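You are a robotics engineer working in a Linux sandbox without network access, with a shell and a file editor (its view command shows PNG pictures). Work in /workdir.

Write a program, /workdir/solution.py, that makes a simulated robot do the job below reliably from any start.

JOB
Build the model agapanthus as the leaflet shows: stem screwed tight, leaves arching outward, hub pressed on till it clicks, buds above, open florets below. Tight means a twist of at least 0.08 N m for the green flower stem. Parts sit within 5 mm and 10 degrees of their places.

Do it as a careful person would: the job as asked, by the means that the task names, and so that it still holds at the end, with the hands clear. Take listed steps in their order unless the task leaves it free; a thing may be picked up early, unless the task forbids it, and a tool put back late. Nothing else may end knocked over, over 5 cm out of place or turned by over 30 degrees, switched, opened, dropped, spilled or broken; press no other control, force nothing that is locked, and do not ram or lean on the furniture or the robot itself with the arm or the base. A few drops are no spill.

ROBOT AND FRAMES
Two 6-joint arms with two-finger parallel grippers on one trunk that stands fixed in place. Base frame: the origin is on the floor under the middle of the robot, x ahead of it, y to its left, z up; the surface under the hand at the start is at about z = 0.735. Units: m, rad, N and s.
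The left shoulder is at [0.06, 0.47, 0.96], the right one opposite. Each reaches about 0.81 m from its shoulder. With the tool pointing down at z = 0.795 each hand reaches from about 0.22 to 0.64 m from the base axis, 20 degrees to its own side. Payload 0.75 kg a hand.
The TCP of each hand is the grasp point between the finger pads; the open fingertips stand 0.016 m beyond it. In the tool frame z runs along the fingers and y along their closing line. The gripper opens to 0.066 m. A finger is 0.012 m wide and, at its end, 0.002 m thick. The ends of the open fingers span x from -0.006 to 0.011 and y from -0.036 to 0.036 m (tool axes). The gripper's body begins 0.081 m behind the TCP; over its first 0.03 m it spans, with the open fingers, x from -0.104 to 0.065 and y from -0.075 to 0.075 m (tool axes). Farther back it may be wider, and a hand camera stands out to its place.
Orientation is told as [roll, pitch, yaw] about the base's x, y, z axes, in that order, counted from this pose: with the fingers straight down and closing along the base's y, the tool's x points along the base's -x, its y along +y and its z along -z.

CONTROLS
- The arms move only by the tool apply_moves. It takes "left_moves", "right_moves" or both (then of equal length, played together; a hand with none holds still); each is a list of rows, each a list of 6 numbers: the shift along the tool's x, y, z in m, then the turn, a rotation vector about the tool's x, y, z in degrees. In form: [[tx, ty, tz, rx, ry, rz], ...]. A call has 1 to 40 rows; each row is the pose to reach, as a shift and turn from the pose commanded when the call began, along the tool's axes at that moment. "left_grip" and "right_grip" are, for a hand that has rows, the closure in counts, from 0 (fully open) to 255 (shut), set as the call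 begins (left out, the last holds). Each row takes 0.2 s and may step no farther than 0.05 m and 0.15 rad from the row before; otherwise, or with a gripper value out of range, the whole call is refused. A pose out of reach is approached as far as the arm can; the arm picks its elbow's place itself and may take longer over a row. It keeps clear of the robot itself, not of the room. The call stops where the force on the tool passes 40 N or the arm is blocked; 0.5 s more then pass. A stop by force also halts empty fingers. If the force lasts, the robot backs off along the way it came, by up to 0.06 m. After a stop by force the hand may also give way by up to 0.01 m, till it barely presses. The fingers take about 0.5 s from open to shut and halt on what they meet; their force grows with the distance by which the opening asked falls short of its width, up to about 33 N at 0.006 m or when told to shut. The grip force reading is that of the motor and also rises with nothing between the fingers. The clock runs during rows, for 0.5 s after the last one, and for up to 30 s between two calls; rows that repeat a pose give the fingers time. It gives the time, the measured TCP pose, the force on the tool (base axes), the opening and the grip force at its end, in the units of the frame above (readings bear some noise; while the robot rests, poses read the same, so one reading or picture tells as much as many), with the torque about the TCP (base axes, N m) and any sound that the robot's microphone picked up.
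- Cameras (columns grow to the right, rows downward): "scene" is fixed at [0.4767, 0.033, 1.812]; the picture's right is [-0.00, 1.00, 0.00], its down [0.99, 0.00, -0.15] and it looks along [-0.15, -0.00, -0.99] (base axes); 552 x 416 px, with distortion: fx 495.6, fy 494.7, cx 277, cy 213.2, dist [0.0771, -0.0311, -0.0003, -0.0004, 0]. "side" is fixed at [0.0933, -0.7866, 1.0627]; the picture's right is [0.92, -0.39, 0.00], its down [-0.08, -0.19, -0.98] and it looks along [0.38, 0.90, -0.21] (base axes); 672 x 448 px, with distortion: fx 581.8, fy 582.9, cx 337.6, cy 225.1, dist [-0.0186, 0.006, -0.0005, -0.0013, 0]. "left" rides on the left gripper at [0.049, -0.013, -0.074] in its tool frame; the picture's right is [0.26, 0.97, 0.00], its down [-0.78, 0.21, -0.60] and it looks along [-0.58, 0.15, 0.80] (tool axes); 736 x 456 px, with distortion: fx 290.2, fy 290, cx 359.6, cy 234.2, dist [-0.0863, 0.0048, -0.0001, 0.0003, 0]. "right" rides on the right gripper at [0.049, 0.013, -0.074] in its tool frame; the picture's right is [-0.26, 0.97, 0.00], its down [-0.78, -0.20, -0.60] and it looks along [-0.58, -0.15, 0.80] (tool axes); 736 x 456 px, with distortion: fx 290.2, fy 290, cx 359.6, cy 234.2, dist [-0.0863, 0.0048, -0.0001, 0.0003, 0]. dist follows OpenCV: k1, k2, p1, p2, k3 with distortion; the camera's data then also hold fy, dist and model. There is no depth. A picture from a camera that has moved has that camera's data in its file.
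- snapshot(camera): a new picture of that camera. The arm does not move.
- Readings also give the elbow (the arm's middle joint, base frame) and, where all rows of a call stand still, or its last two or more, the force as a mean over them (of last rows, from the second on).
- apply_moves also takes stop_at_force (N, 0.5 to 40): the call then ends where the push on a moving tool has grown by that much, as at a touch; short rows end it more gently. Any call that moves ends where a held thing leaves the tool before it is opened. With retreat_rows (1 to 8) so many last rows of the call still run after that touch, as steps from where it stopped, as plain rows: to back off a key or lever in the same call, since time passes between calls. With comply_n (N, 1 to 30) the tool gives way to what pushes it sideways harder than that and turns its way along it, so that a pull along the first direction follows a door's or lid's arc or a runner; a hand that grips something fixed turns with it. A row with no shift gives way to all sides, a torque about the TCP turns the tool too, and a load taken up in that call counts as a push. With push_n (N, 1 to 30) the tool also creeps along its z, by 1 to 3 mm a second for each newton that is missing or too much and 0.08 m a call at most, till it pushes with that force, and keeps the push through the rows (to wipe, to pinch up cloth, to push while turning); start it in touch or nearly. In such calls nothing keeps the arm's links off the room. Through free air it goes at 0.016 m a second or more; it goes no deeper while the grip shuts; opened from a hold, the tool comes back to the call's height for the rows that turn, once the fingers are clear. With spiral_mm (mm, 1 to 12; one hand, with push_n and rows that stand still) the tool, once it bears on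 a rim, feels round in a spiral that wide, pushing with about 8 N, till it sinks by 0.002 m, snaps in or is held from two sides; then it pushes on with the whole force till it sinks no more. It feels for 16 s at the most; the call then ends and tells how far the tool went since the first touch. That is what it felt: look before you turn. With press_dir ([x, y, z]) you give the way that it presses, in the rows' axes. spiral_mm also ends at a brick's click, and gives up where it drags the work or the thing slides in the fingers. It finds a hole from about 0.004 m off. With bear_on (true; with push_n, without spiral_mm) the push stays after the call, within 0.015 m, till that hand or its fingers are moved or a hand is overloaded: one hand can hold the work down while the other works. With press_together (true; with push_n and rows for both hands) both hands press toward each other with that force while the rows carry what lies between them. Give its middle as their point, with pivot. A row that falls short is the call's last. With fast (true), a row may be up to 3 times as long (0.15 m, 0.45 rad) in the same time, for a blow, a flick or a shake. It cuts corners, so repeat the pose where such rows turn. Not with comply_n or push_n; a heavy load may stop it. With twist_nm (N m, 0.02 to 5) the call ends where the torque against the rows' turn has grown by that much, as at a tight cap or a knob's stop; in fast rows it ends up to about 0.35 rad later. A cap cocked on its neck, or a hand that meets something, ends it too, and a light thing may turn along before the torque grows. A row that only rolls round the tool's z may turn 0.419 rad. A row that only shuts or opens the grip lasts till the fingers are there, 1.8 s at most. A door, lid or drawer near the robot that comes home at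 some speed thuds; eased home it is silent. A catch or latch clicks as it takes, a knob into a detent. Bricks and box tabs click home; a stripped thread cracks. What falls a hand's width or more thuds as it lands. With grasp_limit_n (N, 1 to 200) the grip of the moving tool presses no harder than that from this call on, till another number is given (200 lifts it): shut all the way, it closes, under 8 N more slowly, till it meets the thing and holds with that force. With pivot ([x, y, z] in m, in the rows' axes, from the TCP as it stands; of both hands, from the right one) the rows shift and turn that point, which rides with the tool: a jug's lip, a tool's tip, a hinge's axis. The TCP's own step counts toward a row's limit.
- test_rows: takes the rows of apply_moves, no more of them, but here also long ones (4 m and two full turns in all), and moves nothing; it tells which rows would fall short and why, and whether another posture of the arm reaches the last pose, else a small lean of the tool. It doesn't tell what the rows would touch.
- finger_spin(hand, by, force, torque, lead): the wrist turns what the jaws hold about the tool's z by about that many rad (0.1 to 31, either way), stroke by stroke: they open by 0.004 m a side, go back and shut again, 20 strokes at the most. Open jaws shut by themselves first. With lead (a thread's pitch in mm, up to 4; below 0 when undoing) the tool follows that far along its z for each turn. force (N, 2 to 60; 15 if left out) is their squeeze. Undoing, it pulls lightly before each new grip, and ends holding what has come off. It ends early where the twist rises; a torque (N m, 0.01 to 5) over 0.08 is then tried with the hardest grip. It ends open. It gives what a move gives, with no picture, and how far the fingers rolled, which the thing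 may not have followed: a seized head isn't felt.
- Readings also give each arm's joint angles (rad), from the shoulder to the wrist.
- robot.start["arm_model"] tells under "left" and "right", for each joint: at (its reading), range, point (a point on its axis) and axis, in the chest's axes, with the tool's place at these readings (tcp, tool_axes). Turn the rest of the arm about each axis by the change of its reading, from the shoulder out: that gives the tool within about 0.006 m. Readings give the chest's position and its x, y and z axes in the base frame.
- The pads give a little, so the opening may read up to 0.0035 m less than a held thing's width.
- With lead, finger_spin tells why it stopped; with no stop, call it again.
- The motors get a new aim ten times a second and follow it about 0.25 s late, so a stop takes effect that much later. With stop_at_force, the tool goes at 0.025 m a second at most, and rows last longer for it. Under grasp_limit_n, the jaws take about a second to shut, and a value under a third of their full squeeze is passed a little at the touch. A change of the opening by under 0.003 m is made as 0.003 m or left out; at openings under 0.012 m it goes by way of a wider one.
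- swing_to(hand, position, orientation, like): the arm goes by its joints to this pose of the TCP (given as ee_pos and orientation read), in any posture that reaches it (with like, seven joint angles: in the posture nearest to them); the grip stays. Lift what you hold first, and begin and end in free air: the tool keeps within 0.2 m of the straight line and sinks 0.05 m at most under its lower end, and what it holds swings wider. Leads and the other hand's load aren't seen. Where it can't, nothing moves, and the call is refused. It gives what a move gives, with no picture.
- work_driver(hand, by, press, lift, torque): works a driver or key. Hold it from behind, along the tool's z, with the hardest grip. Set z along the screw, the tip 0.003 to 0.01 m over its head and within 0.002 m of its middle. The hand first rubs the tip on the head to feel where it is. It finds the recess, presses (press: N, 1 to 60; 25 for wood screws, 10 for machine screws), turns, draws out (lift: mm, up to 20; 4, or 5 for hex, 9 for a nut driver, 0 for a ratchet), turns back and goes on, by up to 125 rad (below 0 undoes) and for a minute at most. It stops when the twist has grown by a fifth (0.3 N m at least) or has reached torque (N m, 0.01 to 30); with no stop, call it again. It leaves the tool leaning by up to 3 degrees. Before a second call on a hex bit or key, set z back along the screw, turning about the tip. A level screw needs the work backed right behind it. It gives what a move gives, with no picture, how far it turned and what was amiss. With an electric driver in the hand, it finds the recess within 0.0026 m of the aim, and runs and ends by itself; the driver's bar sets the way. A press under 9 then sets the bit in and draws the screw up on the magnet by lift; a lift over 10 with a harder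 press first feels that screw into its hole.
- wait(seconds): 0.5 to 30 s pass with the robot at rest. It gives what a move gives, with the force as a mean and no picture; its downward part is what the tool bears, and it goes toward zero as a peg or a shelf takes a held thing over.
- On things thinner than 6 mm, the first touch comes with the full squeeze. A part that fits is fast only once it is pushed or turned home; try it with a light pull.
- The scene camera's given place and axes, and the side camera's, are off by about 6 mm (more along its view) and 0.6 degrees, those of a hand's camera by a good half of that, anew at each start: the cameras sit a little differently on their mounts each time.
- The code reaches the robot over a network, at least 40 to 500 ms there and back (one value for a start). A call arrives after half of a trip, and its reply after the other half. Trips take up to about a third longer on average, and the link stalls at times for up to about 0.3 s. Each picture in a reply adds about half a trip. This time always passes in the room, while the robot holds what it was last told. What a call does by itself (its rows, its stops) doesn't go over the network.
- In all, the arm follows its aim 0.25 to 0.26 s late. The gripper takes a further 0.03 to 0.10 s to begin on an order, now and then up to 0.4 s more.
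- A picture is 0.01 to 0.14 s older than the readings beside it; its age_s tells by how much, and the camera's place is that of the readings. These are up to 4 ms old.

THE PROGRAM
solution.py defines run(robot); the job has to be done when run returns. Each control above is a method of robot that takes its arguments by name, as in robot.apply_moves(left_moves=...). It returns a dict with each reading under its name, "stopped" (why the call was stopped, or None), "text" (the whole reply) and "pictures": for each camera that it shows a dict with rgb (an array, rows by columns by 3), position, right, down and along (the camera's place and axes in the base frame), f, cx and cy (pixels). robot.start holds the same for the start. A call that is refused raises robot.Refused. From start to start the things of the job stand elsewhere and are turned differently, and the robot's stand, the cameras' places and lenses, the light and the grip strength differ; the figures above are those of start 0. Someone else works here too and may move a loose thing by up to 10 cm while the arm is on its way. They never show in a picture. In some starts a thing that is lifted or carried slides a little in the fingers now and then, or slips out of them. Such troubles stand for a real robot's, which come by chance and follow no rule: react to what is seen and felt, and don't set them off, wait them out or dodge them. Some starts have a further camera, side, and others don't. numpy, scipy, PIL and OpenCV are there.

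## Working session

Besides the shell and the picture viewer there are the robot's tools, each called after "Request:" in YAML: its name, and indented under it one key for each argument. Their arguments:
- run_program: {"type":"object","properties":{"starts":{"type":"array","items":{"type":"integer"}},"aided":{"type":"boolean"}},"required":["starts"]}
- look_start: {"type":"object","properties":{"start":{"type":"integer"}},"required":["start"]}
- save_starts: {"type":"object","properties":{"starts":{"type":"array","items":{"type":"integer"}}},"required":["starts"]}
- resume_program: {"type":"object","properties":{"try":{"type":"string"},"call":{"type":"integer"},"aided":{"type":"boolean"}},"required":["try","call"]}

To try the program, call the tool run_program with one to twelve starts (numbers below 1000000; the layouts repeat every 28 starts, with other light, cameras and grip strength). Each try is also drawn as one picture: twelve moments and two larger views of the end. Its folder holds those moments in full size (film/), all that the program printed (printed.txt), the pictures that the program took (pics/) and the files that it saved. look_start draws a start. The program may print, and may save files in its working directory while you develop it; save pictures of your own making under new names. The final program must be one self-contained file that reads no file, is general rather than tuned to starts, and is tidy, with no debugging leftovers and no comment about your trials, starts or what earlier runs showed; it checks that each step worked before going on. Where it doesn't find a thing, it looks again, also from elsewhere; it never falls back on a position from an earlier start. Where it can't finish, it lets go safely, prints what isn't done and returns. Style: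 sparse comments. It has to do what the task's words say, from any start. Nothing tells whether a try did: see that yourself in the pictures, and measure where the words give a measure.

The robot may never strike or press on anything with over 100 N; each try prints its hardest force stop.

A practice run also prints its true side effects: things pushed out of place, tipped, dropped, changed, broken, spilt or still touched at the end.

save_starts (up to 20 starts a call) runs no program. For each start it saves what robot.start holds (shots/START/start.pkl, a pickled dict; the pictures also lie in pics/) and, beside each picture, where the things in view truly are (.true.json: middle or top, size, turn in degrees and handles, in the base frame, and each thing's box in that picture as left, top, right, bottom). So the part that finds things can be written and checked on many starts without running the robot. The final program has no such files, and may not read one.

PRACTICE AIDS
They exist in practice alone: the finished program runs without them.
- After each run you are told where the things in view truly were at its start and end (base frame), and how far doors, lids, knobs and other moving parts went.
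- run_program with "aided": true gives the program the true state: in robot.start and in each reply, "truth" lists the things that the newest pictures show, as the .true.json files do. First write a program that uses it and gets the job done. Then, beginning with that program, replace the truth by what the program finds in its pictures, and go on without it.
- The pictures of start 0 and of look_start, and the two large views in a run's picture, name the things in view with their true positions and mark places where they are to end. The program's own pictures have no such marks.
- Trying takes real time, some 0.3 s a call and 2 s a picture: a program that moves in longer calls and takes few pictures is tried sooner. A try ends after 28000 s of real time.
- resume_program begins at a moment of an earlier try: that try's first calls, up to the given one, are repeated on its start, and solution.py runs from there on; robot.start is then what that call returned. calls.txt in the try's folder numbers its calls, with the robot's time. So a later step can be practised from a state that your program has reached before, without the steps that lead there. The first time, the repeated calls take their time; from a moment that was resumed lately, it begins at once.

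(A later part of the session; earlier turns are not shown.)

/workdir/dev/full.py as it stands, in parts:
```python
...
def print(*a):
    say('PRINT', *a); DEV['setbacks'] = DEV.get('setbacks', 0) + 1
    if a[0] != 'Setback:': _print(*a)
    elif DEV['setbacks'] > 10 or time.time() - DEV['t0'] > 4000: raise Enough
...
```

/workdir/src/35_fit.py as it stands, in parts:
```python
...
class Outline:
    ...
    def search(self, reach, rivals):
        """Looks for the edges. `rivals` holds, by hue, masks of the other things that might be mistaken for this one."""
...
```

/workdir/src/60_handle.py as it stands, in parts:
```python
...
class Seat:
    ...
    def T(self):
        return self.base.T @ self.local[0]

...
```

```bash
cd /workdir && seg() { awk -F'[][ ]' -v a=$2 -v b=$3 '$2>=a && $2<=b' runs/041_start$1/trace.txt | grep -v "HOLDS" | cut -c1-${4:-150}; }; seg 53 546 600 | grep -v "POINT"; echo ------; seg 59 566 625 | grep -v "drive\|POINT\|travel"
```

```text
[546 t927 w1222 c65] travel right [ 0.56  0.71  1.39 -0.47  1.19 -2.16]
[547 t927 w1223 c65] measure [0.38] hub [ 488.2 -339.3  740.9] z[ 0.89 -0.05  0.46] yaw 109
[547 t927 w1223 c65] measure [0.44] hub [ 488.8 -336.3  740.7] z[ 0.89 -0.03  0.45] yaw 108
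[549 t938 w1231 c65] travel right [ 0.09  0.75  1.29  0.35  1.34 -0.16]
[550 t938 w1232 c66] measure [0.63] hub [ 488.3 -339.3  740.7] z[0.91 0.06 0.41] yaw 110
[551 t940 w1233 c66]   drive 5 [-0.1 -0.6  1.5] [-6.2 -0.7  0.7] 0.0181 
[552 t942 w1234 c66]   drive 1 [ 0.3 -0.   1. ] [4.  0.8 0.4] 0.0181 
[553 t942 w1234 c66]   drive 1 [-0.1  0.1  0.9] [ 4.1  0.7 -0.3] 0.0181 
[554 t942 w1235 c66] measure [0.77] hub [ 487.9 -339.6  741.3] z[0.92 0.07 0.38] yaw 110
[555 t946 w1238 c66]   drive 9 [ 2.5 -2.1  7.2] [-6.6 -3.   6.8] 0.0181 
[556 t947 w1240 c66]   drive 4 [ 2.4 -1.6  7.2] [-6.5 -2.8 12.3] 0.0184 
[557 t949 w1242 c66]   drive 4 [ 2.4 -1.1  7.2] [-0.2 -2.1 13.1] 0.0184 
[558 t950 w1244 c66]   drive 4 [ 2.3 -0.1  7.2] [-2.5 -1.7 16.3] 0.0187 
[559 t952 w1245 c66] grip right 0.0
[559 t952 w1245 c66] PRINT Setback: the fingers missed the hub
[562 t957 w1252 c66]   drive 10 [-1.3  0.6 -2.7] [-0.4 -1.  -2.8] 0.023 
[562 t957 w1252 c66] TAKE hub [ 487.9 -339.6  741.3] z[0.92 0.07 0.38] yaw 110 right 7 0.1
[563 t962 w1256 c67] travel right [-0.06  0.95  1.02  0.64  1.72 -1.85]
[565 t963 w1258 c67] measure [0.7] hub [ 487.7 -339.4  741.3] z[0.92 0.1  0.38] yaw 111
[567 t970 w1262 c67] travel right [ 0.13  0.57  1.6   0.36  0.96 -0.24]
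[568 t970 w1264 c67] measure [0.78] hub [ 487.6 -339.4  741.1] z[0.92 0.11 0.38] yaw 111
[569 t972 w1265 c67]   drive 5 [ 0.5 -1.9  1.4] [-4.6 -0.8  0.3] 0.0177 
[570 t973 w1266 c67]   drive 1 [ 1.1 -1.   0.1] [2.7 1.  0.3] 0.0177 
[571 t974 w1267 c67]   drive 1 [-0.6 -0.5 -0.8] [3.  0.3 0.2] 0.0177 
[572 t974 w1268 c67] measure [0.81] hub [ 487.7 -339.4  741.3] z[0.92 0.12 0.37] yaw 111
[573 t977 w1270 c67]   drive 8 [2.7 1.9 8.8] [-8.2 -1.7 11.9] 0.0181 
[574 t979 w1273 c67]   drive 5 [3.6 0.5 8.3] [-5.2 -1.6 12.2] 0.018 
[575 t980 w1275 c67]   drive 5 [2.6 0.9 7.7] [-3.  -1.5 13.3] 0.0181 
[576 t982 w1276 c67]   drive 5 [ 2.9 -0.   7.6] [-2.1 -0.7  8.6] 0.018 
[577 t983 w1278 c67] grip right 0.0
[577 t983 w1278 c67] PRINT Setback: the fingers missed the hub
[580 t990 w1285 c67]   drive 11 [-0.3  0.3 -1.2] [-1.   0.5 -3.3] 0.017 
[580 t990 w1286 c68] TAKE hub [ 487.7 -339.4  741.3] z[0.92 0.12 0.37] yaw 111 right 8 0.4
[581 t995 w1290 c68] travel right [0.14 0.52 1.59 0.18 0.97 1.95]
[583 t996 w1292 c68] measure [0.68] hub [ 490.3 -338.6  741.3] z[0.92 0.1  0.37] yaw 106
[585 t1003 w1297 c68] travel right [ 0.23  0.4   1.97  0.23  0.39 -0.04]
[586 t1003 w1298 c68] measure [0.9] hub [ 490.6 -338.6  741.5] z[0.92 0.1  0.39] yaw 104
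[587 t1006 w1300 c68]   drive 5 [1.5 0.5 2.1] [-3.1 -1.9  1.7] 0.0169 
[588 t1006 w1300 c68]   drive 1 [-0.4 -0.3 -0.2] [2.6 1.4 0.5] 0.0169 
[589 t1006 w1301 c68] measure [0.89] hub [ 490.5 -338.7  741.6] z[0.92 0.1  0.39] yaw 104
[590 t1009 w1303 c68]   drive 8 [0.9 0.2 0.2] [-3.3 -1.4  1.1] 0.0169 
[591 t1010 w1305 c68] grip right 0.0085
[592 t1014 w1309 c68]   drive 11 [-0.2 -0.8 -0.5] [-0.4  0.4 -2.6] 0.0085 
[593 t1014 w1310 c68] measure [0.85] hub [43.7 -0.6 30. ] z[-1.    0.01  0.02] yaw 90 in right
[593 t1014 w1311 c69] INSERT hub right 0.4
[594 t1017 w1315 c69] travel left [ 1.46  0.76  1.22 -1.37  1.36  2.01]
[595 t1017 w1317 c69] measure [0.88] stem [363.2 -52.6 775.3] z[ 0. -0.  1.] yaw 0
[596 t1025 w1331 c71] travel right [ 0.47  0.56  1.77  1.71  1.5  -2.3 ]
[598 t1025 w1334 c71] measure [0.91] hub [43.6 -0.5 30.2] z[-1.    0.01  0.03] yaw 90 in right
[598 t1025 w1334 c71] measure [0.91 0.9 ] hub [43.5 -0.6 30.3] z[-1.    0.01  0.03] yaw 90 in right stem [362.4 -52.7 775.4] z[ 0. -0.  1.] yaw 0
[598 t1025 w1334 c71] sight aside 0.2 over mouth 16.0 turn 0.8
[599 t1028 w1337 c71]   drive 4 [0.9 0.7 1.6] [-2.6 -0.8  1.4] 0.0085 
[600 t1029 w1338 c71]   drive 1 [ 0.1 -0.6 -1.6] [ 3.2  0.9 -1.4] 0.0085 
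------
[567 t1041 w1340 c74] CLOSEUPS [0.302 0.043 0.813] []
[567 t1041 w1340 c74] confirm True 0.96 leaf [315.4  42.4 760.1] z[-0.06 -0.    1.  ] yaw -178
[575 t1062 w1361 c76] measure [0.95] plinth [347.4  42.9 735.4] z[0. 0. 1.] yaw 2
[575 t1062 w1361 c76] CLOSEUPS [0.347 0.043 0.833] []
[575 t1062 w1361 c76] confirm True 0.96 stem [347.3  42.9 775.7] z[-0.  0.  1.] yaw 2
[575 t1062 w1361 c76] CLOSEUPS [0.396 0.044 0.812] []
[575 t1062 w1361 c76] confirm True 0.97 leaf [379.   44.1 760. ] z[0.06 0.   1.  ] yaw 2
[575 t1062 w1361 c76] CLOSEUPS [0.347 0.091 0.812] []
[575 t1062 w1361 c76] confirm True 0.96 leaf [346.6  74.5 760.2] z[-0.    0.06  1.  ] yaw 92
[575 t1062 w1361 c76] CLOSEUPS [0.3   0.042 0.812] []
[575 t1062 w1361 c76] confirm True 0.95 leaf [315.8  42.1 760.2] z[-0.06  0.    1.  ] yaw -178
[575 t1062 w1361 c76] CLOSEUPS [ 0.349 -0.005  0.812] []
[575 t1062 w1362 c76] confirm True 0.97 leaf [348.4  11.5 760.1] z[ 0.   -0.06  1.  ] yaw -88
[575 t1062 w1362 c77] TAKE hub [ 331.7 -302.8  742.3] z[ 0.18 -0.89  0.41] yaw -167 right 16 0.2
[577 t1067 w1367 c77] measure [0.43] hub [ 332.4 -301.7  742.2] z[ 0.2  -0.9   0.39] yaw -168
[577 t1067 w1367 c77] measure [0.39] hub [ 331.7 -301.9  742.2] z[ 0.19 -0.9   0.38] yaw -168
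[577 t1067 w1367 c77] PRINT Setback: the hub is not where it should be
[582 t1078 w1378 c77] CLOSEUPS [ 0.337 -0.33   0.765] []
[588 t1091 w1390 c78] confirm True 0.88 floret [ 418.5 -333.2  737.2] z[-0.75 -0.64  0.2 ] yaw -85
[588 t1091 w1390 c78] confirm True 0.7 hub [ 331.4 -302.   742. ] z[ 0.24 -0.9   0.36] yaw -164
[597 t1116 w1412 c80] measure [0.95] plinth [347.4  43.2 735.3] z[0. 0. 1.] yaw 2
[597 t1116 w1412 c80] CLOSEUPS [0.347 0.043 0.834] []
[597 t1116 w1412 c80] confirm True 0.96 stem [347.3  43.1 776. ] z[ 0. -0.  1.] yaw 2
[597 t1116 w1412 c80] CLOSEUPS [0.395 0.045 0.812] []
[597 t1116 w1412 c80] confirm True 0.96 leaf [378.8  44.2 760.3] z[0.06 0.   1.  ] yaw 2
[597 t1116 w1412 c80] CLOSEUPS [0.346 0.091 0.812] []
[597 t1116 w1413 c80] confirm True 0.96 leaf [346.4  74.9 760.2] z[0.   0.06 1.  ] yaw 92
[597 t1116 w1413 c80] CLOSEUPS [0.299 0.042 0.812] []
[597 t1116 w1413 c80] confirm True 0.93 leaf [315.7  42.4 760.5] z[-0.06 -0.    1.  ] yaw -178
[597 t1116 w1413 c80] CLOSEUPS [ 0.349 -0.005  0.812] []
[597 t1116 w1413 c81] confirm True 0.97 leaf [348.2  11.5 760.2] z[ 0.01 -0.06  1.  ] yaw -88
[597 t1116 w1414 c81] TAKE hub [ 331.4 -302.   742. ] z[ 0.24 -0.9   0.36] yaw -164 right 20 0.2
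[599 t1123 w1421 c82] measure [0.75] hub [ 331.3 -301.8  742.2] z[ 0.27 -0.9   0.35] yaw -164
[602 t1134 w1431 c82] measure [0.75] hub [ 331.1 -301.8  743. ] z[ 0.27 -0.91  0.33] yaw -165
[604 t1137 w1434 c82] measure [0.78] hub [ 330.9 -301.9  742.1] z[ 0.27 -0.9   0.34] yaw -165
[609 t1151 w1450 c82] grip right 0.0061
[611 t1154 w1454 c82] PRINT Setback: the hub is not where it should be
[614 t1160 w1459 c82] FORGET hub [ 336.  -301.4  788.1] z[ 0.26 -0.91  0.33] yaw -165
[618 t1169 w1467 c82] CLOSEUPS [ 0.344 -0.33   0.765] ['hub']
[625 t1187 w1482 c83] confirm True 0.82 floret [ 418.4 -333.3  735.4] z[-0.74 -0.64  0.22] yaw -88
[625 t1187 w1483 c84] confirm False 0.2 hub [ 336.  -301.4  788.1] z[ 0.26 -0.91  0.33] yaw -165
[625 t1187 w1484 c85] ADD hub [ 325.9 -299.5  740.5] z[ 0.38 -0.85  0.38] yaw 115
```

```bash
cd /workdir && sed -n 1,228p src/37_find.py
```

```text
# ----------------------------------------------------------- finding things

STANDING = np.array([2e-4, 2e-4, 0.2, 0.01, 0.01, 1e-4])
LOOSE = np.array([0.2, 0.2, 0.2, 0.01, 0.01, 0.005])
CELL = 0.0025
FIELD = np.arange(0.14, 0.86, CELL), np.arange(-0.62, 0.72, CELL)


def backlight(view):
    """How bright it is behind the fingertips of a hand's own picture."""
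    around = grid((-0.01, 0.005, 0.02), (-0.03, 0.03), (0.012, 0.025))
    return np.sqrt(view.at(view.rgb.max(2), view.project(carry(view.station.tool, around))) / 255).mean()


def fit_mount(rig, hand, views):
    """Ties a hand's camera to the fingertips that it sees."""
    arm, views = rig.arms[hand], sorted(views, key=backlight)[-5:]
    bodies = [finger(*rings, tone=tone, side=side, opening=views[0].openings[hand])
              for side in (1, -1) for rings, tone in (((TIP, KNUCKLE), 'black'), (FINGER_ROOT, None))]
    fingers = Thing(Kind('fingers', *bodies), np.eye(4), hand)
    for view in views:
        view.robot = []
    if agreement(fit(rig, {fingers: np.repeat([0.005, 0.004], 3)}, views, [], (36, 20, 10, 5, 4, 4))[fingers]) < 0.75:
        return False
    arm.given_mount = inv(fingers.T) @ arm.mount
    arm.set(np.zeros(18))
    at = 18 * HANDS.index(hand) + np.arange(12, 18)
    at_tips = np.c_[skew(arm.mount[:3, 3]), np.eye(3)] / 0.0004
    rig.certainty[np.ix_(at, at)] += at_tips.T @ at_tips
    return True


def best_views(views, X, count, blockers=()):
    """The views that show the points X best, from different sides."""
    def worth(view):
        seen = view.at(view.free, view.project(X)) * ~hidden(view.T[:3, 3], X, blockers)
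        return seen.mean() ** 2 * view.focal[0] / norm(view.T[:3, 3] - X.mean(0))

    worths, chosen = np.array([worth(view) for view in views]), []
    sides = np.array([view.T[:3, 3] for view in views]) - X.mean(0)
    while len(chosen) < count and worths.max() > 15:
        chosen.append(worths.argmax())
        worths *= np.minimum(angle(sides, sides[chosen[-1]]) / 0.4, 1) ** 0.5
    return [views[k] for k in chosen]


def standing(things, but=None):
    """The (mesh, pose) pairs of the things that no hand holds."""
    return [(thing.mesh, thing.T) for thing in things if thing is not but and not thing.holder]


def outposts(thing):
    skin = thing.mesh.skin
    return carry(thing.T, skin[::len(skin) // 40])


def settle(rig, thing, views, known, spread=LOOSE, reaches=(6, 3, 2)):
    """Fits a thing to its best views; returns how well it agrees with them, also without the most telling one."""
    views = best_views(views, outposts(thing), 4, standing(known, thing))
    if len(views) < 2:
        return 0.0
    lines = sorted(fit(rig, {thing: spread}, views, known, reaches)[thing], key=lambda line: line.tally()[0])
    return min(agreement(lines), agreement(lines[:-1]) + 0.2)


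def find_bench(points):
    """The pose of the table with its leaflet, from the landmarks on the leaflet."""
    x, y, z = points[(points[:, 2] > TABLE + 0.03) & (points[:, 2] < TABLE + 0.3) & (np.abs(points[:, 0] - 0.65) < 0.25)].T
    if len(x) < 30:
        return None
    foot = x - (z - TABLE) * np.tan(LEAN)
    slants = foot - np.linspace(-0.3, 0.3, 31)[:, None] * y
    on = np.abs(slants - np.median(slants, 1, keepdims=True)) < 0.005
    on = on[on.sum(1).argmax()]
    line, middle = np.polyfit(y[on], foot[on], 1), np.percentile(y[on], [1, 99]).mean()
    return Thing(BENCH, pose(axis_rot(2, -np.arctan(line[0])), [np.polyval(line, middle), middle, TABLE]))


def overhead(views, tone, height):
    """The mean of the views' maps of a tone, laid on a level plane."""
    X = grid(*FIELD, (height,)).astype(np.float32)
    total, count = 0, 0.3
    for view in views:
        uv = view.project(X).astype(np.float32).reshape(len(FIELD[0]), -1, 2)
        seen = cv2.remap(view.free, uv, None, cv2.INTER_NEAREST)
        total, count = total + seen * (cv2.remap(view.map(tone), uv, None, cv2.INTER_LINEAR) / 255), count + seen
    return (total / count).astype(np.float32)


def footprint(kind):
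    """What the plinth's edges, or a board's wood, look like from above."""
    span = np.arange(-1, 1.001, 1 / np.ceil((kind.mesh.radius + 0.02) / CELL))
    cells = grid(span, span) * (len(span) - 1) / 2 * CELL
    if kind is PLINTH:
        near, far = np.sort(np.abs(cells), 1).T
        lines = 3.0 * ((np.abs(far - 0.032) < CELL) & (near < 0.009)) + (np.abs(far - 0.05) < CELL / 2)
        blank = (lines == 0) & (far < 0.047) & (far > 0.014)
        pattern = lines / lines.sum() - blank / blank.sum()
    else:
        off = cKDTree(kind.mesh.skin[:, :2]).query(cells)[0]
        pattern = 2.5 * (off < 0.004) - 1.5 * (off < 0.02)
    return pattern.reshape(len(span), -1).astype(np.float32)


def find_stand(rig, kind, views, known):
    """Looks for the plinth, the rack or the board."""
    plan = overhead(views, *(('edge', TABLE + 0.0394) if kind is PLINTH else ('wood', TABLE + 0.018)))
    for stand in known:
        if stand.kind in (BOARD, RACK) and kind is not PLINTH:
            cells = (carry(stand.T, 1.05 * stand.mesh.skin)[:, :2] - [FIELD[0][0], FIELD[1][0]]) / CELL
            cv2.fillConvexPoly(plan, cv2.convexHull(cells[:, ::-1].astype(np.int32)), 0)
    pattern, guesses = footprint(kind), []
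    for degrees in range(0, 90 if kind is PLINTH else 180, 4):
        match = cv2.filter2D(plan, -1, ndimage.rotate(pattern, degrees, reshape=False, order=1), borderType=cv2.BORDER_CONSTANT)
        i, j = np.unravel_index(match.argmax(), match.shape)
        guesses.append((match[i, j], pose(axis_rot(2, np.radians(degrees)), [FIELD[0][i], FIELD[1][j], TABLE])))
    T = max(guesses, key=lambda guess: guess[0])[1]
    things = [Thing(kind, T @ spin(k * np.pi / 2)) for k in range(4 if kind is RACK else 1)]
    scores = [settle(rig, thing, views, known, STANDING, (12, 6, 3)) for thing in things]
    return things[np.argmax(scores)] if max(scores) > 0.5 else None


class Colours:
    """What the views show of green and blue, apart from the things that are known."""

    def __init__(self, views, known):
        self.views, self.known, self.open = views, known, {}
        for view in views:
            meshes = [(thing.mesh, thing.seen_in(view)) for thing in known]
            free = view.free & (1 - view.shade([carry(thing.T, thing.mesh.skins[1]) for thing in known if thing.kind is BENCH]))
            for tone in HUES:
                self.open[view, tone] = free & (1 - cv2.dilate(view.silhouettes(meshes, tone), np.ones((7, 7))))

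    def share(self, tone, X, views, blur=0):
        """For each point, how much of the tone the views show there."""
        total, count = 0, 0.6
        for view in views:
            uv = view.project(X)
            seen = view.at(self.open[view, tone], uv)
            image = cv2.dilate(view.map(tone), np.ones((2 * blur + 1,) * 2))
            total, count = total + seen * (view.at(image, uv) / 255), count + seen
        return total / count

    def likeness(self, kind, T, views, blur=0):
        shares = [self.share(tone, carry(T, probes), views, blur) for tone, probes in kind.mesh.probes.items()]
        return np.mean([(share ** 2).mean(-1) for share in shares], 0) ** 0.5

    def seeds(self, tone):
        """Points in the room where unexplained patches of a tone meet."""
        points = [np.zeros((0, 3))]
        for view in self.views:
            _, _, stats, centres = cv2.connectedComponentsWithStats((view.map(tone) > 128) & self.open[view, tone])
            large = [k for k in 1 + np.argsort(-stats[1:, 4])[:12] if stats[k, 4] > 12]
            for ray in view.rays(centres[large]) if large else ():
                lengths = (TABLE + np.arange(0.004, 0.3, 0.004) - view.T[2, 3]) / ray[2]
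                points.append(view.T[:3, 3] + lengths[lengths > 0.05, None] * ray)
        points = np.concatenate(points)
        points = points[np.all([(points[:, k] > FIELD[k][0]) & (points[:, k] < FIELD[k][-1]) for k in (0, 1)], 0)]
        share = self.share(tone, points, self.views, 2) - 0.5 * (points[:, 2] - TABLE)
        while len(points) and share.max() > 0.35:
            seed = points[share.argmax()]
            yield seed
            share[norm(points - seed, axis=1) < 0.022] = 0

    def pose_at(self, kind, seed, rng):
        """The pose around a seed in which a part covers most of its colours."""
        around = seed + grid(*[(-0.015, 0, 0.015)] * 2, (0.003,))
        views = best_views(self.views, around, 5, standing(self.known))
        R = np.r_[Rotation.random(700, rng).as_matrix(), rng.choice(kind.rests, 500)[:, :3, :3], np.tile(np.eye(3), (200, 1, 1))]
        R = axis_rot(2, rng.uniform(0, 2 * np.pi, len(R))) @ R
        anchors = rng.choice(kind.mesh.probes[kind.hue], (2, len(R))).mean(0)
        T = pose(R, seed - (R @ anchors[..., None])[..., 0])
        T[700::2, 2, 3] -= np.minimum(kind.lowest(T[700::2]) - TABLE, 0.025)
        for size, keep in ((1, 60), (0.8, 30), (0.6, 20), (0.4, 10), (0.25, 6), (0.15, 4), (0, 1)) if views else ():
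            height = kind.lowest(T) - TABLE
            odd = 15 * np.maximum(-0.004 - height, 0) + 0.05 * ramp(height, 0.003, 0.015)
            T = T[np.argsort(odd - self.likeness(kind, T, views, int(size > 0.7)))[:keep]]
            change = size * rng.normal(size=(480 // keep, keep, 6)) * np.repeat([0.25, 0.004], 3)
            change[0] = 0
            T = (T @ pose(rot(change[..., :3].reshape(-1, 3)).reshape(-1, keep, 3, 3), change[..., 3:] + kind.centre)
                 @ shift(-kind.centre)).reshape(-1, 4, 4)
        return T[0]


def plausible(thing, known):
    """Whether a thing lies on something, not inside anything, and is no double of a known one."""
    if any(other.kind is thing.kind and not other.holder and norm(other.centre - thing.centre) < 0.02 for other in known):
        return False
    skin = carry(thing.T, thing.mesh.skin)
    gaps = cKDTree(cloud_of(standing(known)), balanced_tree=False).query(skin, distance_upper_bound=0.02)[0]
    x, y, z = carry(inv(next(other.T for other in known if other.kind is BENCH)), skin).T
    sunk = z < -0.005 - np.maximum(-0.335 - x, np.abs(y) - 0.455).clip(0)
    return gaps.min() < 0.012 and np.mean(gaps < 0.003) < (0.6 if thing.kind is LEAF else 0.4) and not sunk.any()


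def find_part(rig, kind, views, known, rng):
    """Looks for a part that is not among the known things, wherever and however it lies."""
    colours = Colours(views, known)
    for seed in itertools.islice(colours.seeds(kind.hue), 5):
        T = colours.pose_at(kind, seed, rng)
        things = [Thing(kind, T)]
        if kind in (BUD, FLORET):
            things.append(Thing(BUD if kind is FLORET else FLORET, T))
        if kind is STEM:
            things.append(Thing(kind, T @ shift(2 * kind.mesh.middle) @ spin(np.pi, 0)))
        if kind is HUB:
            foot = carry(T, kind.centre) - kind.centre
            things += [Thing(kind, shift(foot) @ spin(np.radians(turn))) for turn in (0, 18, 36, 54)]
        scores = []
        for thing in things:
            scores.append(settle(rig, thing, views, known) * plausible(thing, known))
            if scores[-1] > 0.85:
                break
        if max(scores) > 0.6 and things[np.argmax(scores)].kind is kind:
            return things[np.argmax(scores)]
    return None


def find_at(rig, kind, places, views, known):
    """The parts that stand at some of the given places."""
    colours, found = Colours(views, known), []
    for T in places[colours.likeness(kind, places, views, 1) > 0.3]:
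        thing = Thing(kind, T)
        if settle(rig, thing, views, known, [0.05, 0.05, 0.05, 0.002, 0.002, 0.001], (4, 2)) > 0.6 and plausible(thing, known):
            found.append(thing)
    return found
```

```bash
cd /workdir && cat > t71.py <<'EOF'
# hub takes: agreement at the three looks
import re, glob, numpy as np
for r in sorted(glob.glob('runs/03[3-9]_*') + glob.glob('runs/04*')):
    try: T = [l.split('] ', 1)[1].strip() for l in open(r + '/trace.txt') if l[0] == '[' and '] ' in l]
    except Exception: continue
    for i, l in enumerate(T):
        if l.startswith('TAKE hub'):
            out = []
            for m in T[i + 1:]:
                if m.startswith('measure'): out.append(m.split()[1])
                if m.startswith('grip'): out.append(m.split()[2])
                if m.startswith(('PRINT', 'INSERT', 'PASS', 'PUTDOWN')): out.append(m[:40] if m[1] == 'R' else ''); break
            z = float(re.search(r'z\[(.*?)\]', l).group(1).split()[2])
            if z < 0.9: print(r[5:], 'z%.2f' % z, *out)
EOF
python t71.py; ls runs/041_start53/f | awk -F_ '$1>=547 && $1<=589' | tr '\n' ' '
```

```text
033_start2 z0.38 [0.92] [0.91] [0.91] 0.0084 [0.84] 
033_start7 z0.37 [0.86] [0.87] [0.9] 0.0085 [0.82] 
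033_start9 z0.40 [0.84] [0.89] [0.92] 0.0084 [0.85] 
034_start1 z0.40 [0.69] [0.67] [0.74] 0.0 PRINT Setback: the fingers missed the hu
034_start1 z0.34 [0.27] [0.82] [0.95] [0.96] 0.0085 [0.91] 
034_start2 z0.39 [0.92] [0.9] [0.91] 0.0084 [0.82] 
034_start3 z0.38 [0.88] [0.92] [0.93] 0.0085 [0.83] 
034_start4 z0.37 [0.84] [0.43] [0.44] [0.32] [0.32] PRINT Setback: the hub is not where it s
034_start4 z0.39 [0.84] [0.91] [0.92] 0.0084 [0.87] 
035_start17 z0.39 [0.74] [0.73] [0.83] 0.0087 [0.86] 
035_start19 z0.38 [0.91] [0.93] [0.94] 0.0085 [0.86] 
035_start21 z0.45 [0.48] [0.6] [0.93] [0.93] 0.0084 [0.86] 
035_start22 z0.43 [0.49] [0.85] [0.92] [0.93] 0.0085 [0.89] 
036_start25 z0.39 [0.88] [0.88] [0.91] 0.0085 [0.83] 
036_start30 z0.39 [0.89] [0.91] [0.91] 0.0085 [0.86] 
036_start38 z0.44 [0.65] [0.87] [0.88] 0.0084 [0.78] [0.34] [0.56] [0.51] [0.5] [0.79] [0.79] 
039_start28 z0.37 [0.86] [0.92] [0.93] 0.0085 [0.91] 
039_start29 z0.44 [0.76] [0.77] [0.92] 0.0085 [0.88] 
039_start31 z0.33 [0.75] [0.75] [0.94] 0.0085 [0.81] 
039_start32 z0.38 [0.85] [0.87] [0.88] 0.0085 [0.81] 
040_start35 z0.45 [0.51] [0.6] [0.68] [0.75] 0.0 PRINT Setback: the fingers missed the hu
040_start35 z0.37 [0.88] [0.92] [0.93] 0.0085 [0.85] 
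040_start37 z0.38 [0.88] [0.92] [0.93] 0.0085 [0.87] 
040_start37 z0.38 [0.88] [0.9] [0.9] 0.0083 [0.86] 
040_start45 z0.38 [0.82] [0.87] [0.93] 0.0085 [0.83] 
041_start47 z0.38 [0.92] [0.91] [0.9] 0.0085 [0.85] 
041_start49 z0.39 [0.59] [0.73] [0.94] 0.0085 [0.86] 
041_start50 z0.38 [0.91] [0.94] [0.94] 0.0085 [0.9] 
041_start53 z0.46 [0.38] [0.44] [0.63] [0.77] 0.0 PRINT Setback: the fingers missed the hu
041_start53 z0.38 [0.7] [0.78] [0.81] 0.0 PRINT Setback: the fingers missed the hu
041_start53 z0.37 [0.68] [0.9] [0.89] 0.0085 [0.85] 
041_start57 z0.38 [0.93] [0.93] [0.92] 0.0084 [0.86] 
041_start59 z0.41 [0.43] [0.39] PRINT Setback: the hub is not where it s
041_start59 z0.36 [0.75] [0.75] [0.78] 0.0061 PRINT Setback: the hub is not where it s
041_start59 z0.38 [0.91] [0.94] [0.94] 0.0085 [0.88] 
041_start60 z-0.85 [0.9] [0.93] [0.94] 0.0136 [0.89] 
0547_138.jpg 0547_139.jpg 0550_140.jpg 0554_141.jpg 0565_142.jpg 0568_143.jpg 0572_144.jpg 0583_145.jpg 0586_146.jpg 0589_147.jpg 
```

```bash
cd /workdir && python -c "
import cv2, numpy as np
a=[cv2.imread('runs/041_start53/f/'+f) for f in ('0572_144.jpg','0589_147.jpg')]
import glob
b=cv2.imread(sorted(glob.glob('runs/041_start59/f/0604_*'))[-1])
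cv2.imwrite('v/a.png', np.vstack(a+[b]))"
```

```text
(no output)
```

View /workdir/v/a.png

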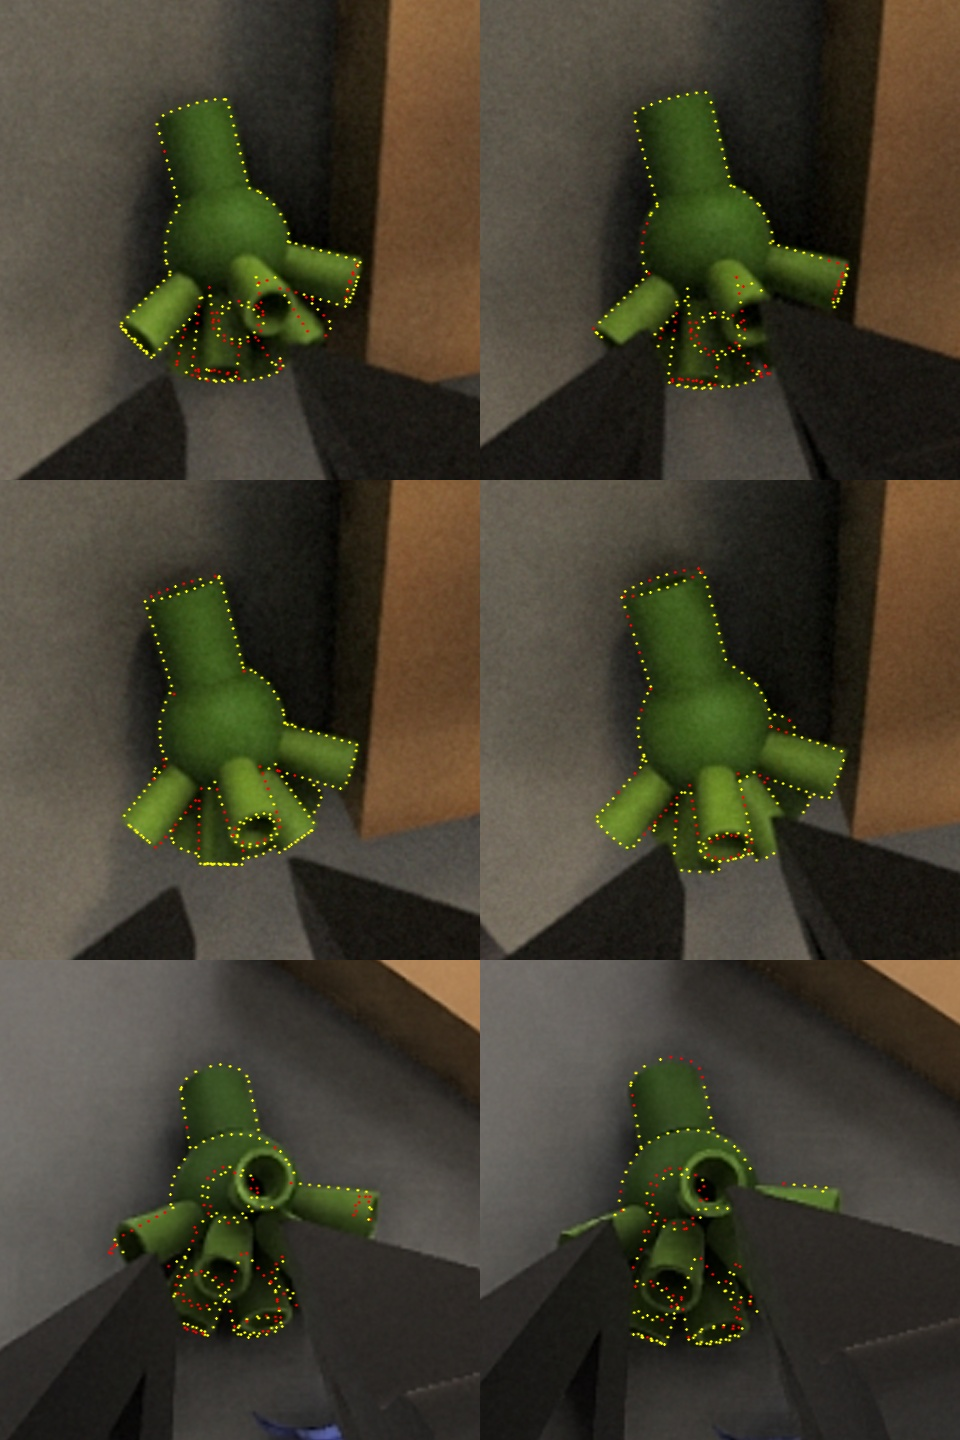

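```bash
cd /workdir; sed 's/if z < 0.9/if z >= 0.9/' t71.py > t72.py && python t72.py
```

```text
033_start0 z1.00 [0.85] [0.87] [0.88] 0.0085 [0.84] 
033_start12 z1.00 [0.89] [0.91] [0.91] 0.0086 [0.79] [0.8] [0.22] [0.79] [0.57] [0.79] [0.76] 
033_start14 z1.00 [0.92] [0.89] [0.87] 0.0084 [0.87] 
033_start2 z1.00 [0.82] [0.87] [0.88] 0.0084 [0.83] 
033_start5 z1.00 [0.87] [0.91] [0.92] 0.0084 [0.79] [0.25] [0.17] [0.09] [0.58] [0.8] [0.12] 
033_start7 z1.00 [0.87] [0.86] [0.87] 0.0085 [0.86] 
033_start8 z1.00 [0.87] [0.9] [0.92] 0.0086 [0.86] 
033_start9 z1.00 [0.9] [0.93] [0.95] 0.0084 [0.87] 
034_start1 z1.00 [0.88] [0.89] [0.93] 0.0085 [0.83] 
034_start11 z1.00 [0.86] [0.84] [0.86] 0.0084 [0.84] 
034_start15 z1.00 [0.92] [0.92] [0.94] 0.0086 [0.83] 
034_start16 z1.00 [0.88] [0.9] [0.91] 0.0084 [0.84] 
034_start2 z1.00 [0.87] [0.89] [0.9] 0.0084 [0.77] [0.18] [0.33] [0.] [0.62] [0.18] [0.23] 
034_start3 z1.00 [0.93] [0.95] [0.94] 0.0085 [0.81] 
034_start4 z1.00 [0.91] [0.9] [0.89] 0.0086 [0.79] [0.14] [0.1] [0.03] [0.3] [0.] [0.1] 
034_start6 z1.00 [0.9] [0.91] [0.92] 0.0085 [0.79] [0.53] [0.76] [0.15] [0.48] [0.27] [0.45] 
035_start17 z1.00 [0.87] [0.88] [0.9] 0.0084 [0.82] 
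035_start18 z1.00 [0.89] [0.89] [0.88] 0.0084 [0.86] 
035_start19 z1.00 [0.91] [0.9] [0.94] 0.0085 [0.81] 
035_start20 z1.00 [0.84] [0.87] [0.9] 0.0086 [0.86] 
035_start21 z1.00 [0.89] [0.9] [0.9] 0.0084 [0.85] 
035_start22 z1.00 [0.92] [0.92] [0.92] 0.0085 [0.85] 
035_start23 z1.00 [0.82] [0.88] [0.89] 0.0084 [0.86] 
035_start24 z1.00 [0.91] [0.94] [0.94] 0.0084 [0.83] 
036_start25 z1.00 [0.91] [0.9] [0.92] 0.0085 [0.85] 
036_start26 z1.00 [0.88] [0.91] [0.92] 0.0087 [0.79] [0.63] [0.53] [0.12] [0.6] [0.27] [0.62] 
036_start27 z1.00 [0.87] [0.89] [0.89] 0.0085 [0.79] [0.12] [0.81] 
036_start30 z1.00 [0.92] [0.93] [0.92] 0.0085 [0.85] 
036_start38 z1.00 [0.84] [0.89] [0.91] 0.0084 [0.82] 
036_start39 z1.00 [0.82] [0.86] [0.88] 0.0086 [0.85] 
039_start28 z1.00 [0.03] [0.01] PRINT Setback: the hub is not where it s
039_start29 z1.00 [0.88] [0.9] [0.89] 0.0085 [0.85] 
039_start31 z1.00 [0.86] [0.9] [0.92] 0.0085 [0.79] 
039_start32 z1.00 [0.9] [0.91] [0.92] 0.0086 [0.79] 
039_start33 z1.00 [0.84] [0.88] [0.89] 0.0085 [0.74] 
039_start41 z1.00 [0.92] [0.92] [0.92] 0.0086 [0.83] 
039_start42 z1.00 [0.88] [0.88] [0.89] 0.0084 [0.8] 
039_start55 z1.00 [0.85] [0.85] [0.86] 0.0084 [0.74] 
040_start34 z1.00 [0.91] [0.92] [0.92] 0.0086 [0.74] 
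040_start35 z1.00 [0.84] [0.87] [0.89] 0.0085 [0.85] 
040_start36 z1.00 [0.91] [0.91] [0.92] 0.0085 [0.86] 
040_start37 z1.00 [0.94] [0.53] [0.53] [0.42] [0.42] 0.0 PRINT Setback: the fingers missed the hu
040_start37 z1.00 [0.04] [0.04] PRINT Setback: the hub is not where it s
040_start40 z1.00 [0.92] [0.93] [0.93] 0.0085 [0.83] 
040_start42 z1.00 [0.82] [0.85] [0.87] 0.0084 [0.83] 
040_start43 z1.00 [0.91] [0.94] [0.95] 0.0086 [0.86] 
040_start44 z1.00 [0.91] [0.9] [0.91] 0.0086 [0.81] 
040_start45 z1.00 [0.9] [0.92] [0.91] 0.0085 [0.83] 
040_start46 z1.00 [0.87] [0.91] [0.93] 0.0084 [0.86] 
040_start47 z1.00 [0.86] [0.87] [0.89] 0.0085 [0.76] 
040_start48 z1.00 [0.84] [0.89] [0.91] 0.0085 [0.86] 
041_start46 z1.00 [0.91] [0.94] [0.93] 0.0084 [0.84] 
041_start47 z1.00 [0.86] [0.88] [0.88] 0.0085 [0.81] 
041_start49 z1.00 [0.88] [0.9] [0.89] 0.0085 [0.79] 
041_start50 z1.00 [0.84] [0.9] [0.91] 0.0085 [0.85] 
041_start51 z1.00 [0.] [0.] PRINT Setback: the hub is not where it s
041_start52 z1.00 [0.87] [0.92] [0.93] 0.0084 [0.83] 
041_start53 z1.00 [0.81] [0.87] [0.9] 0.0085 [0.85] 
041_start54 z1.00 [0.87] [0.92] [0.91] 0.0085 [0.7] 
041_start56 z1.00 [0.82] [0.82] [0.84] 0.0085 [0.74] 
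041_start57 z1.00 [0.92] [0.9] [0.92] 0.0084 [0.8] 
041_start59 z1.00 [0.9] [0.92] [0.92] 0.0085 [0.82] 
041_start60 z1.00 [0.03] [0.07] PRINT Setback: the hub is not where it s
```

```bash
cd /workdir && seg() { awk -F'[][ ]' -v a=$2 -v b=$3 '$2>=a && $2<=b' runs/041_start$1/trace.txt | grep -v "HOLDS" | cut -c1-${4:-150}; }; seg 56 325 340 | grep -v "POINT\|drive"; echo ...; seg 56 505 522 330 | grep -v "POINT\|measure"; echo ------; seg 49 930 946 | grep -v "drive\|POINT"; echo ...; seg 49 1172 1192 | grep -v "POINT"
```

```text
[325 t588 w739 c42] measure [0.97] leaf [48.7  0.9 46.3] z[-0.7  -0.01 -0.71] yaw -179 in right
[328 t594 w745 c42] grip left 0.0009
[332 t598 w753 c42] measure [0.96] leaf [ 59.2 -42.4  44.8] z[-0.55  0.77 -0.34] yaw -135 in left
[332 t598 w753 c42] PASS left 0 [ 0.38 -0.15  0.9 ]
[334 t610 w769 c44] travel left [ 1.12  0.87  0.89 -0.11  0.64 -1.01]
[335 t612 w774 c46] PRINT Setback: no free way for the right arm
[336 t616 w778 c46] PUTDOWN left
[337 t624 w789 c47] travel left [0.54 0.91 1.14 0.5  1.37 1.09]
[340 t631 w798 c47] FORGET leaf [410.1  53.8 745.1] z[0.02 1.   0.04] yaw -1
...
[505 t848 w1121 c63]   drive 3 [0.4 2.2 2.1] [-1.2 -2.4  1.9] 0.0173 
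[507 t848 w1124 c64] sight aside 2.2 over mouth -13.1 turn 3.3
[508 t851 w1129 c64]   drive 3 [-1.  -1.  -1.6] [ 0.4 -2.7  1.3] 0.0166 
[510 t851 w1133 c65] sight aside 1.1 over mouth -15.8 turn 2.7
[512 t857 w1140 c65]   drive 10 [ 0.4 -0.8 -1.8] [ 0.6  0.3 -2.2] 0.0466 
[514 t857 w1142 c65] CLOSEUPS [ 0.299 -0.022  0.812] []
[514 t857 w1142 c65] confirm True 0.95 leaf [313.4 -27.9 759.5] z[-0.05  0.03  1.  ] yaw 154
[515 t864 w1147 c66] travel left [0.64 0.22 2.09 1.55 0.7  0.47]
[518 t875 w1157 c66] apply_moves {'left hand out of reach, approached as far as the arm can': "row 4 (row 4: the arm would meet the robot's body; short by 0.012 m and 0.087 rad)"}
[518 t875 w1157 c66] PRINT Setback: the left arm stopped: row 4 (row 4: the arm would meet the robot's body; short by 0.012 m and 0.087 rad)
[522 t886 w1165 c67] travel left [0.87 0.39 1.33 0.43 1.08 1.74]
------
[932 t1345 w1862 c126] measure [0.89 0.85] floret [51.1  1.4 17.9] z[-0.99 -0.02 -0.16] yaw -94 in left hub [388.3 -97.8 909. ] z[ 0.   -0.01  1.  ] y
[932 t1345 w1862 c126] sight aside 0.6 over mouth -5.6 turn 0.5
[935 t1347 w1870 c126] measure [0.88 0.84] floret [51.3  1.4 17.6] z[-0.99 -0.02 -0.16] yaw -94 in left hub [388.4 -97.8 909. ] z[ 0.   -0.01  1.  ] y
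[935 t1347 w1870 c126] sight aside 0.5 over mouth -9.5 turn 0.4
[938 t1349 w1878 c127] measure [0.88 0.82] floret [51.2  1.5 17.9] z[-0.99 -0.02 -0.16] yaw -94 in left hub [388.5 -97.9 909. ] z[ 0.   -0.01  1.  ] y
[938 t1349 w1878 c127] sight aside 0.5 over mouth -13.0 turn 0.7
[942 t1354 w1888 c127] CLOSEUPS [ 0.408 -0.047  0.966] []
[942 t1354 w1888 c127] confirm True 0.85 floret [392.7 -87.2 943.3] z[0.33 0.87 0.37] yaw 69
[942 t1354 w1890 c129] TAKE floret [403.   88.7 735.9] z[-0.51 -0.83  0.23] yaw 65 right 18 1.9
[943 t1354 w1893 c129] measure [0.] floret [403.   88.7 735.9] z[-0.51 -0.83  0.23] yaw 65
[943 t1354 w1893 c130] measure [0.] floret [403.   88.7 735.9] z[-0.51 -0.83  0.23] yaw 65
[943 t1354 w1893 c130] PRINT Setback: the floret is not where it should be
[946 t1369 w1903 c130] travel left [-0.15 -0.35  1.75  0.    1.35  0.  ]
...
[1173 t1762 w2474 c180] CLOSEUPS [ 0.404 -0.152  0.765] ['floret']
[1174 t1768 w2478 c181] travel right [ 0.26  0.3   1.66  0.41  1.31 -2.17]
[1176 t1773 w2483 c181] travel right [ 0.88 -0.13  2.1   0.12  0.78  0.15]
[1178 t1781 w2490 c181] travel right [0.53 0.58 1.   0.25 1.54 2.4 ]
[1179 t1781 w2491 c181] confirm True 0.96 plinth [388.7 -98.  734.8] z[-0. -0.  1.] yaw 14
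[1179 t1781 w2491 c182] confirm False 0.08 floret [ 391.5 -109.4  943.8] z[ 0.26 -0.89  0.37] yaw -74
[1179 t1781 w2491 c182] ADD floret [ 375.1 -159.5  736.1] z[ 0.45 -0.86  0.22] yaw -149
[1179 t1781 w2492 c182] TAKE floret [ 375.1 -159.5  736.1] z[ 0.45 -0.86  0.22] yaw -149 right 30 2.9
[1180 t1785 w2495 c183] travel right [0.54 0.7  1.3  0.21 1.51 1.88]
[1181 t1785 w2496 c183] measure [0.89] floret [ 374.9 -159.1  736.2] z[ 0.45 -0.87  0.21] yaw -149
[1182 t1790 w2499 c183] travel right [-0.15 -0.35  1.75  0.    1.35  0.  ]
[1184 t1797 w2506 c183] travel right [ 0.53  0.4   2.32  2.02  0.36 -0.58]
[1185 t1797 w2507 c183] measure [0.9] floret [ 374.8 -158.9  737. ] z[ 0.45 -0.87  0.2 ] yaw -149
[1186 t1799 w2508 c183]   drive 5 [ 0.2 -0.  -0. ] [-1.8 -1.5  2.8] 0.0101 
[1187 t1799 w2510 c183] measure [0.92] floret [ 374.6 -159.1  737.1] z[ 0.45 -0.87  0.2 ] yaw -149
[1188 t1802 w2511 c183]   drive 8 [ 0.2 -0.3 -0.4] [-1.2 -1.3  2.2] 0.0101 
[1189 t1803 w2513 c183] grip right 0.0076
[1189 t1803 w2513 c183] PRINT Setback: the fingers missed the floret
[1192 t1808 w2522 c184]   drive 10 [-1.4 -0.8 -1.9] [ 2.1  1.1 -3.3] 0.0138 
[1192 t1808 w2523 c184] TAKE floret [ 374.6 -159.1  737.1] z[ 0.45 -0.87  0.2 ] yaw -149 right 18 3.8
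```

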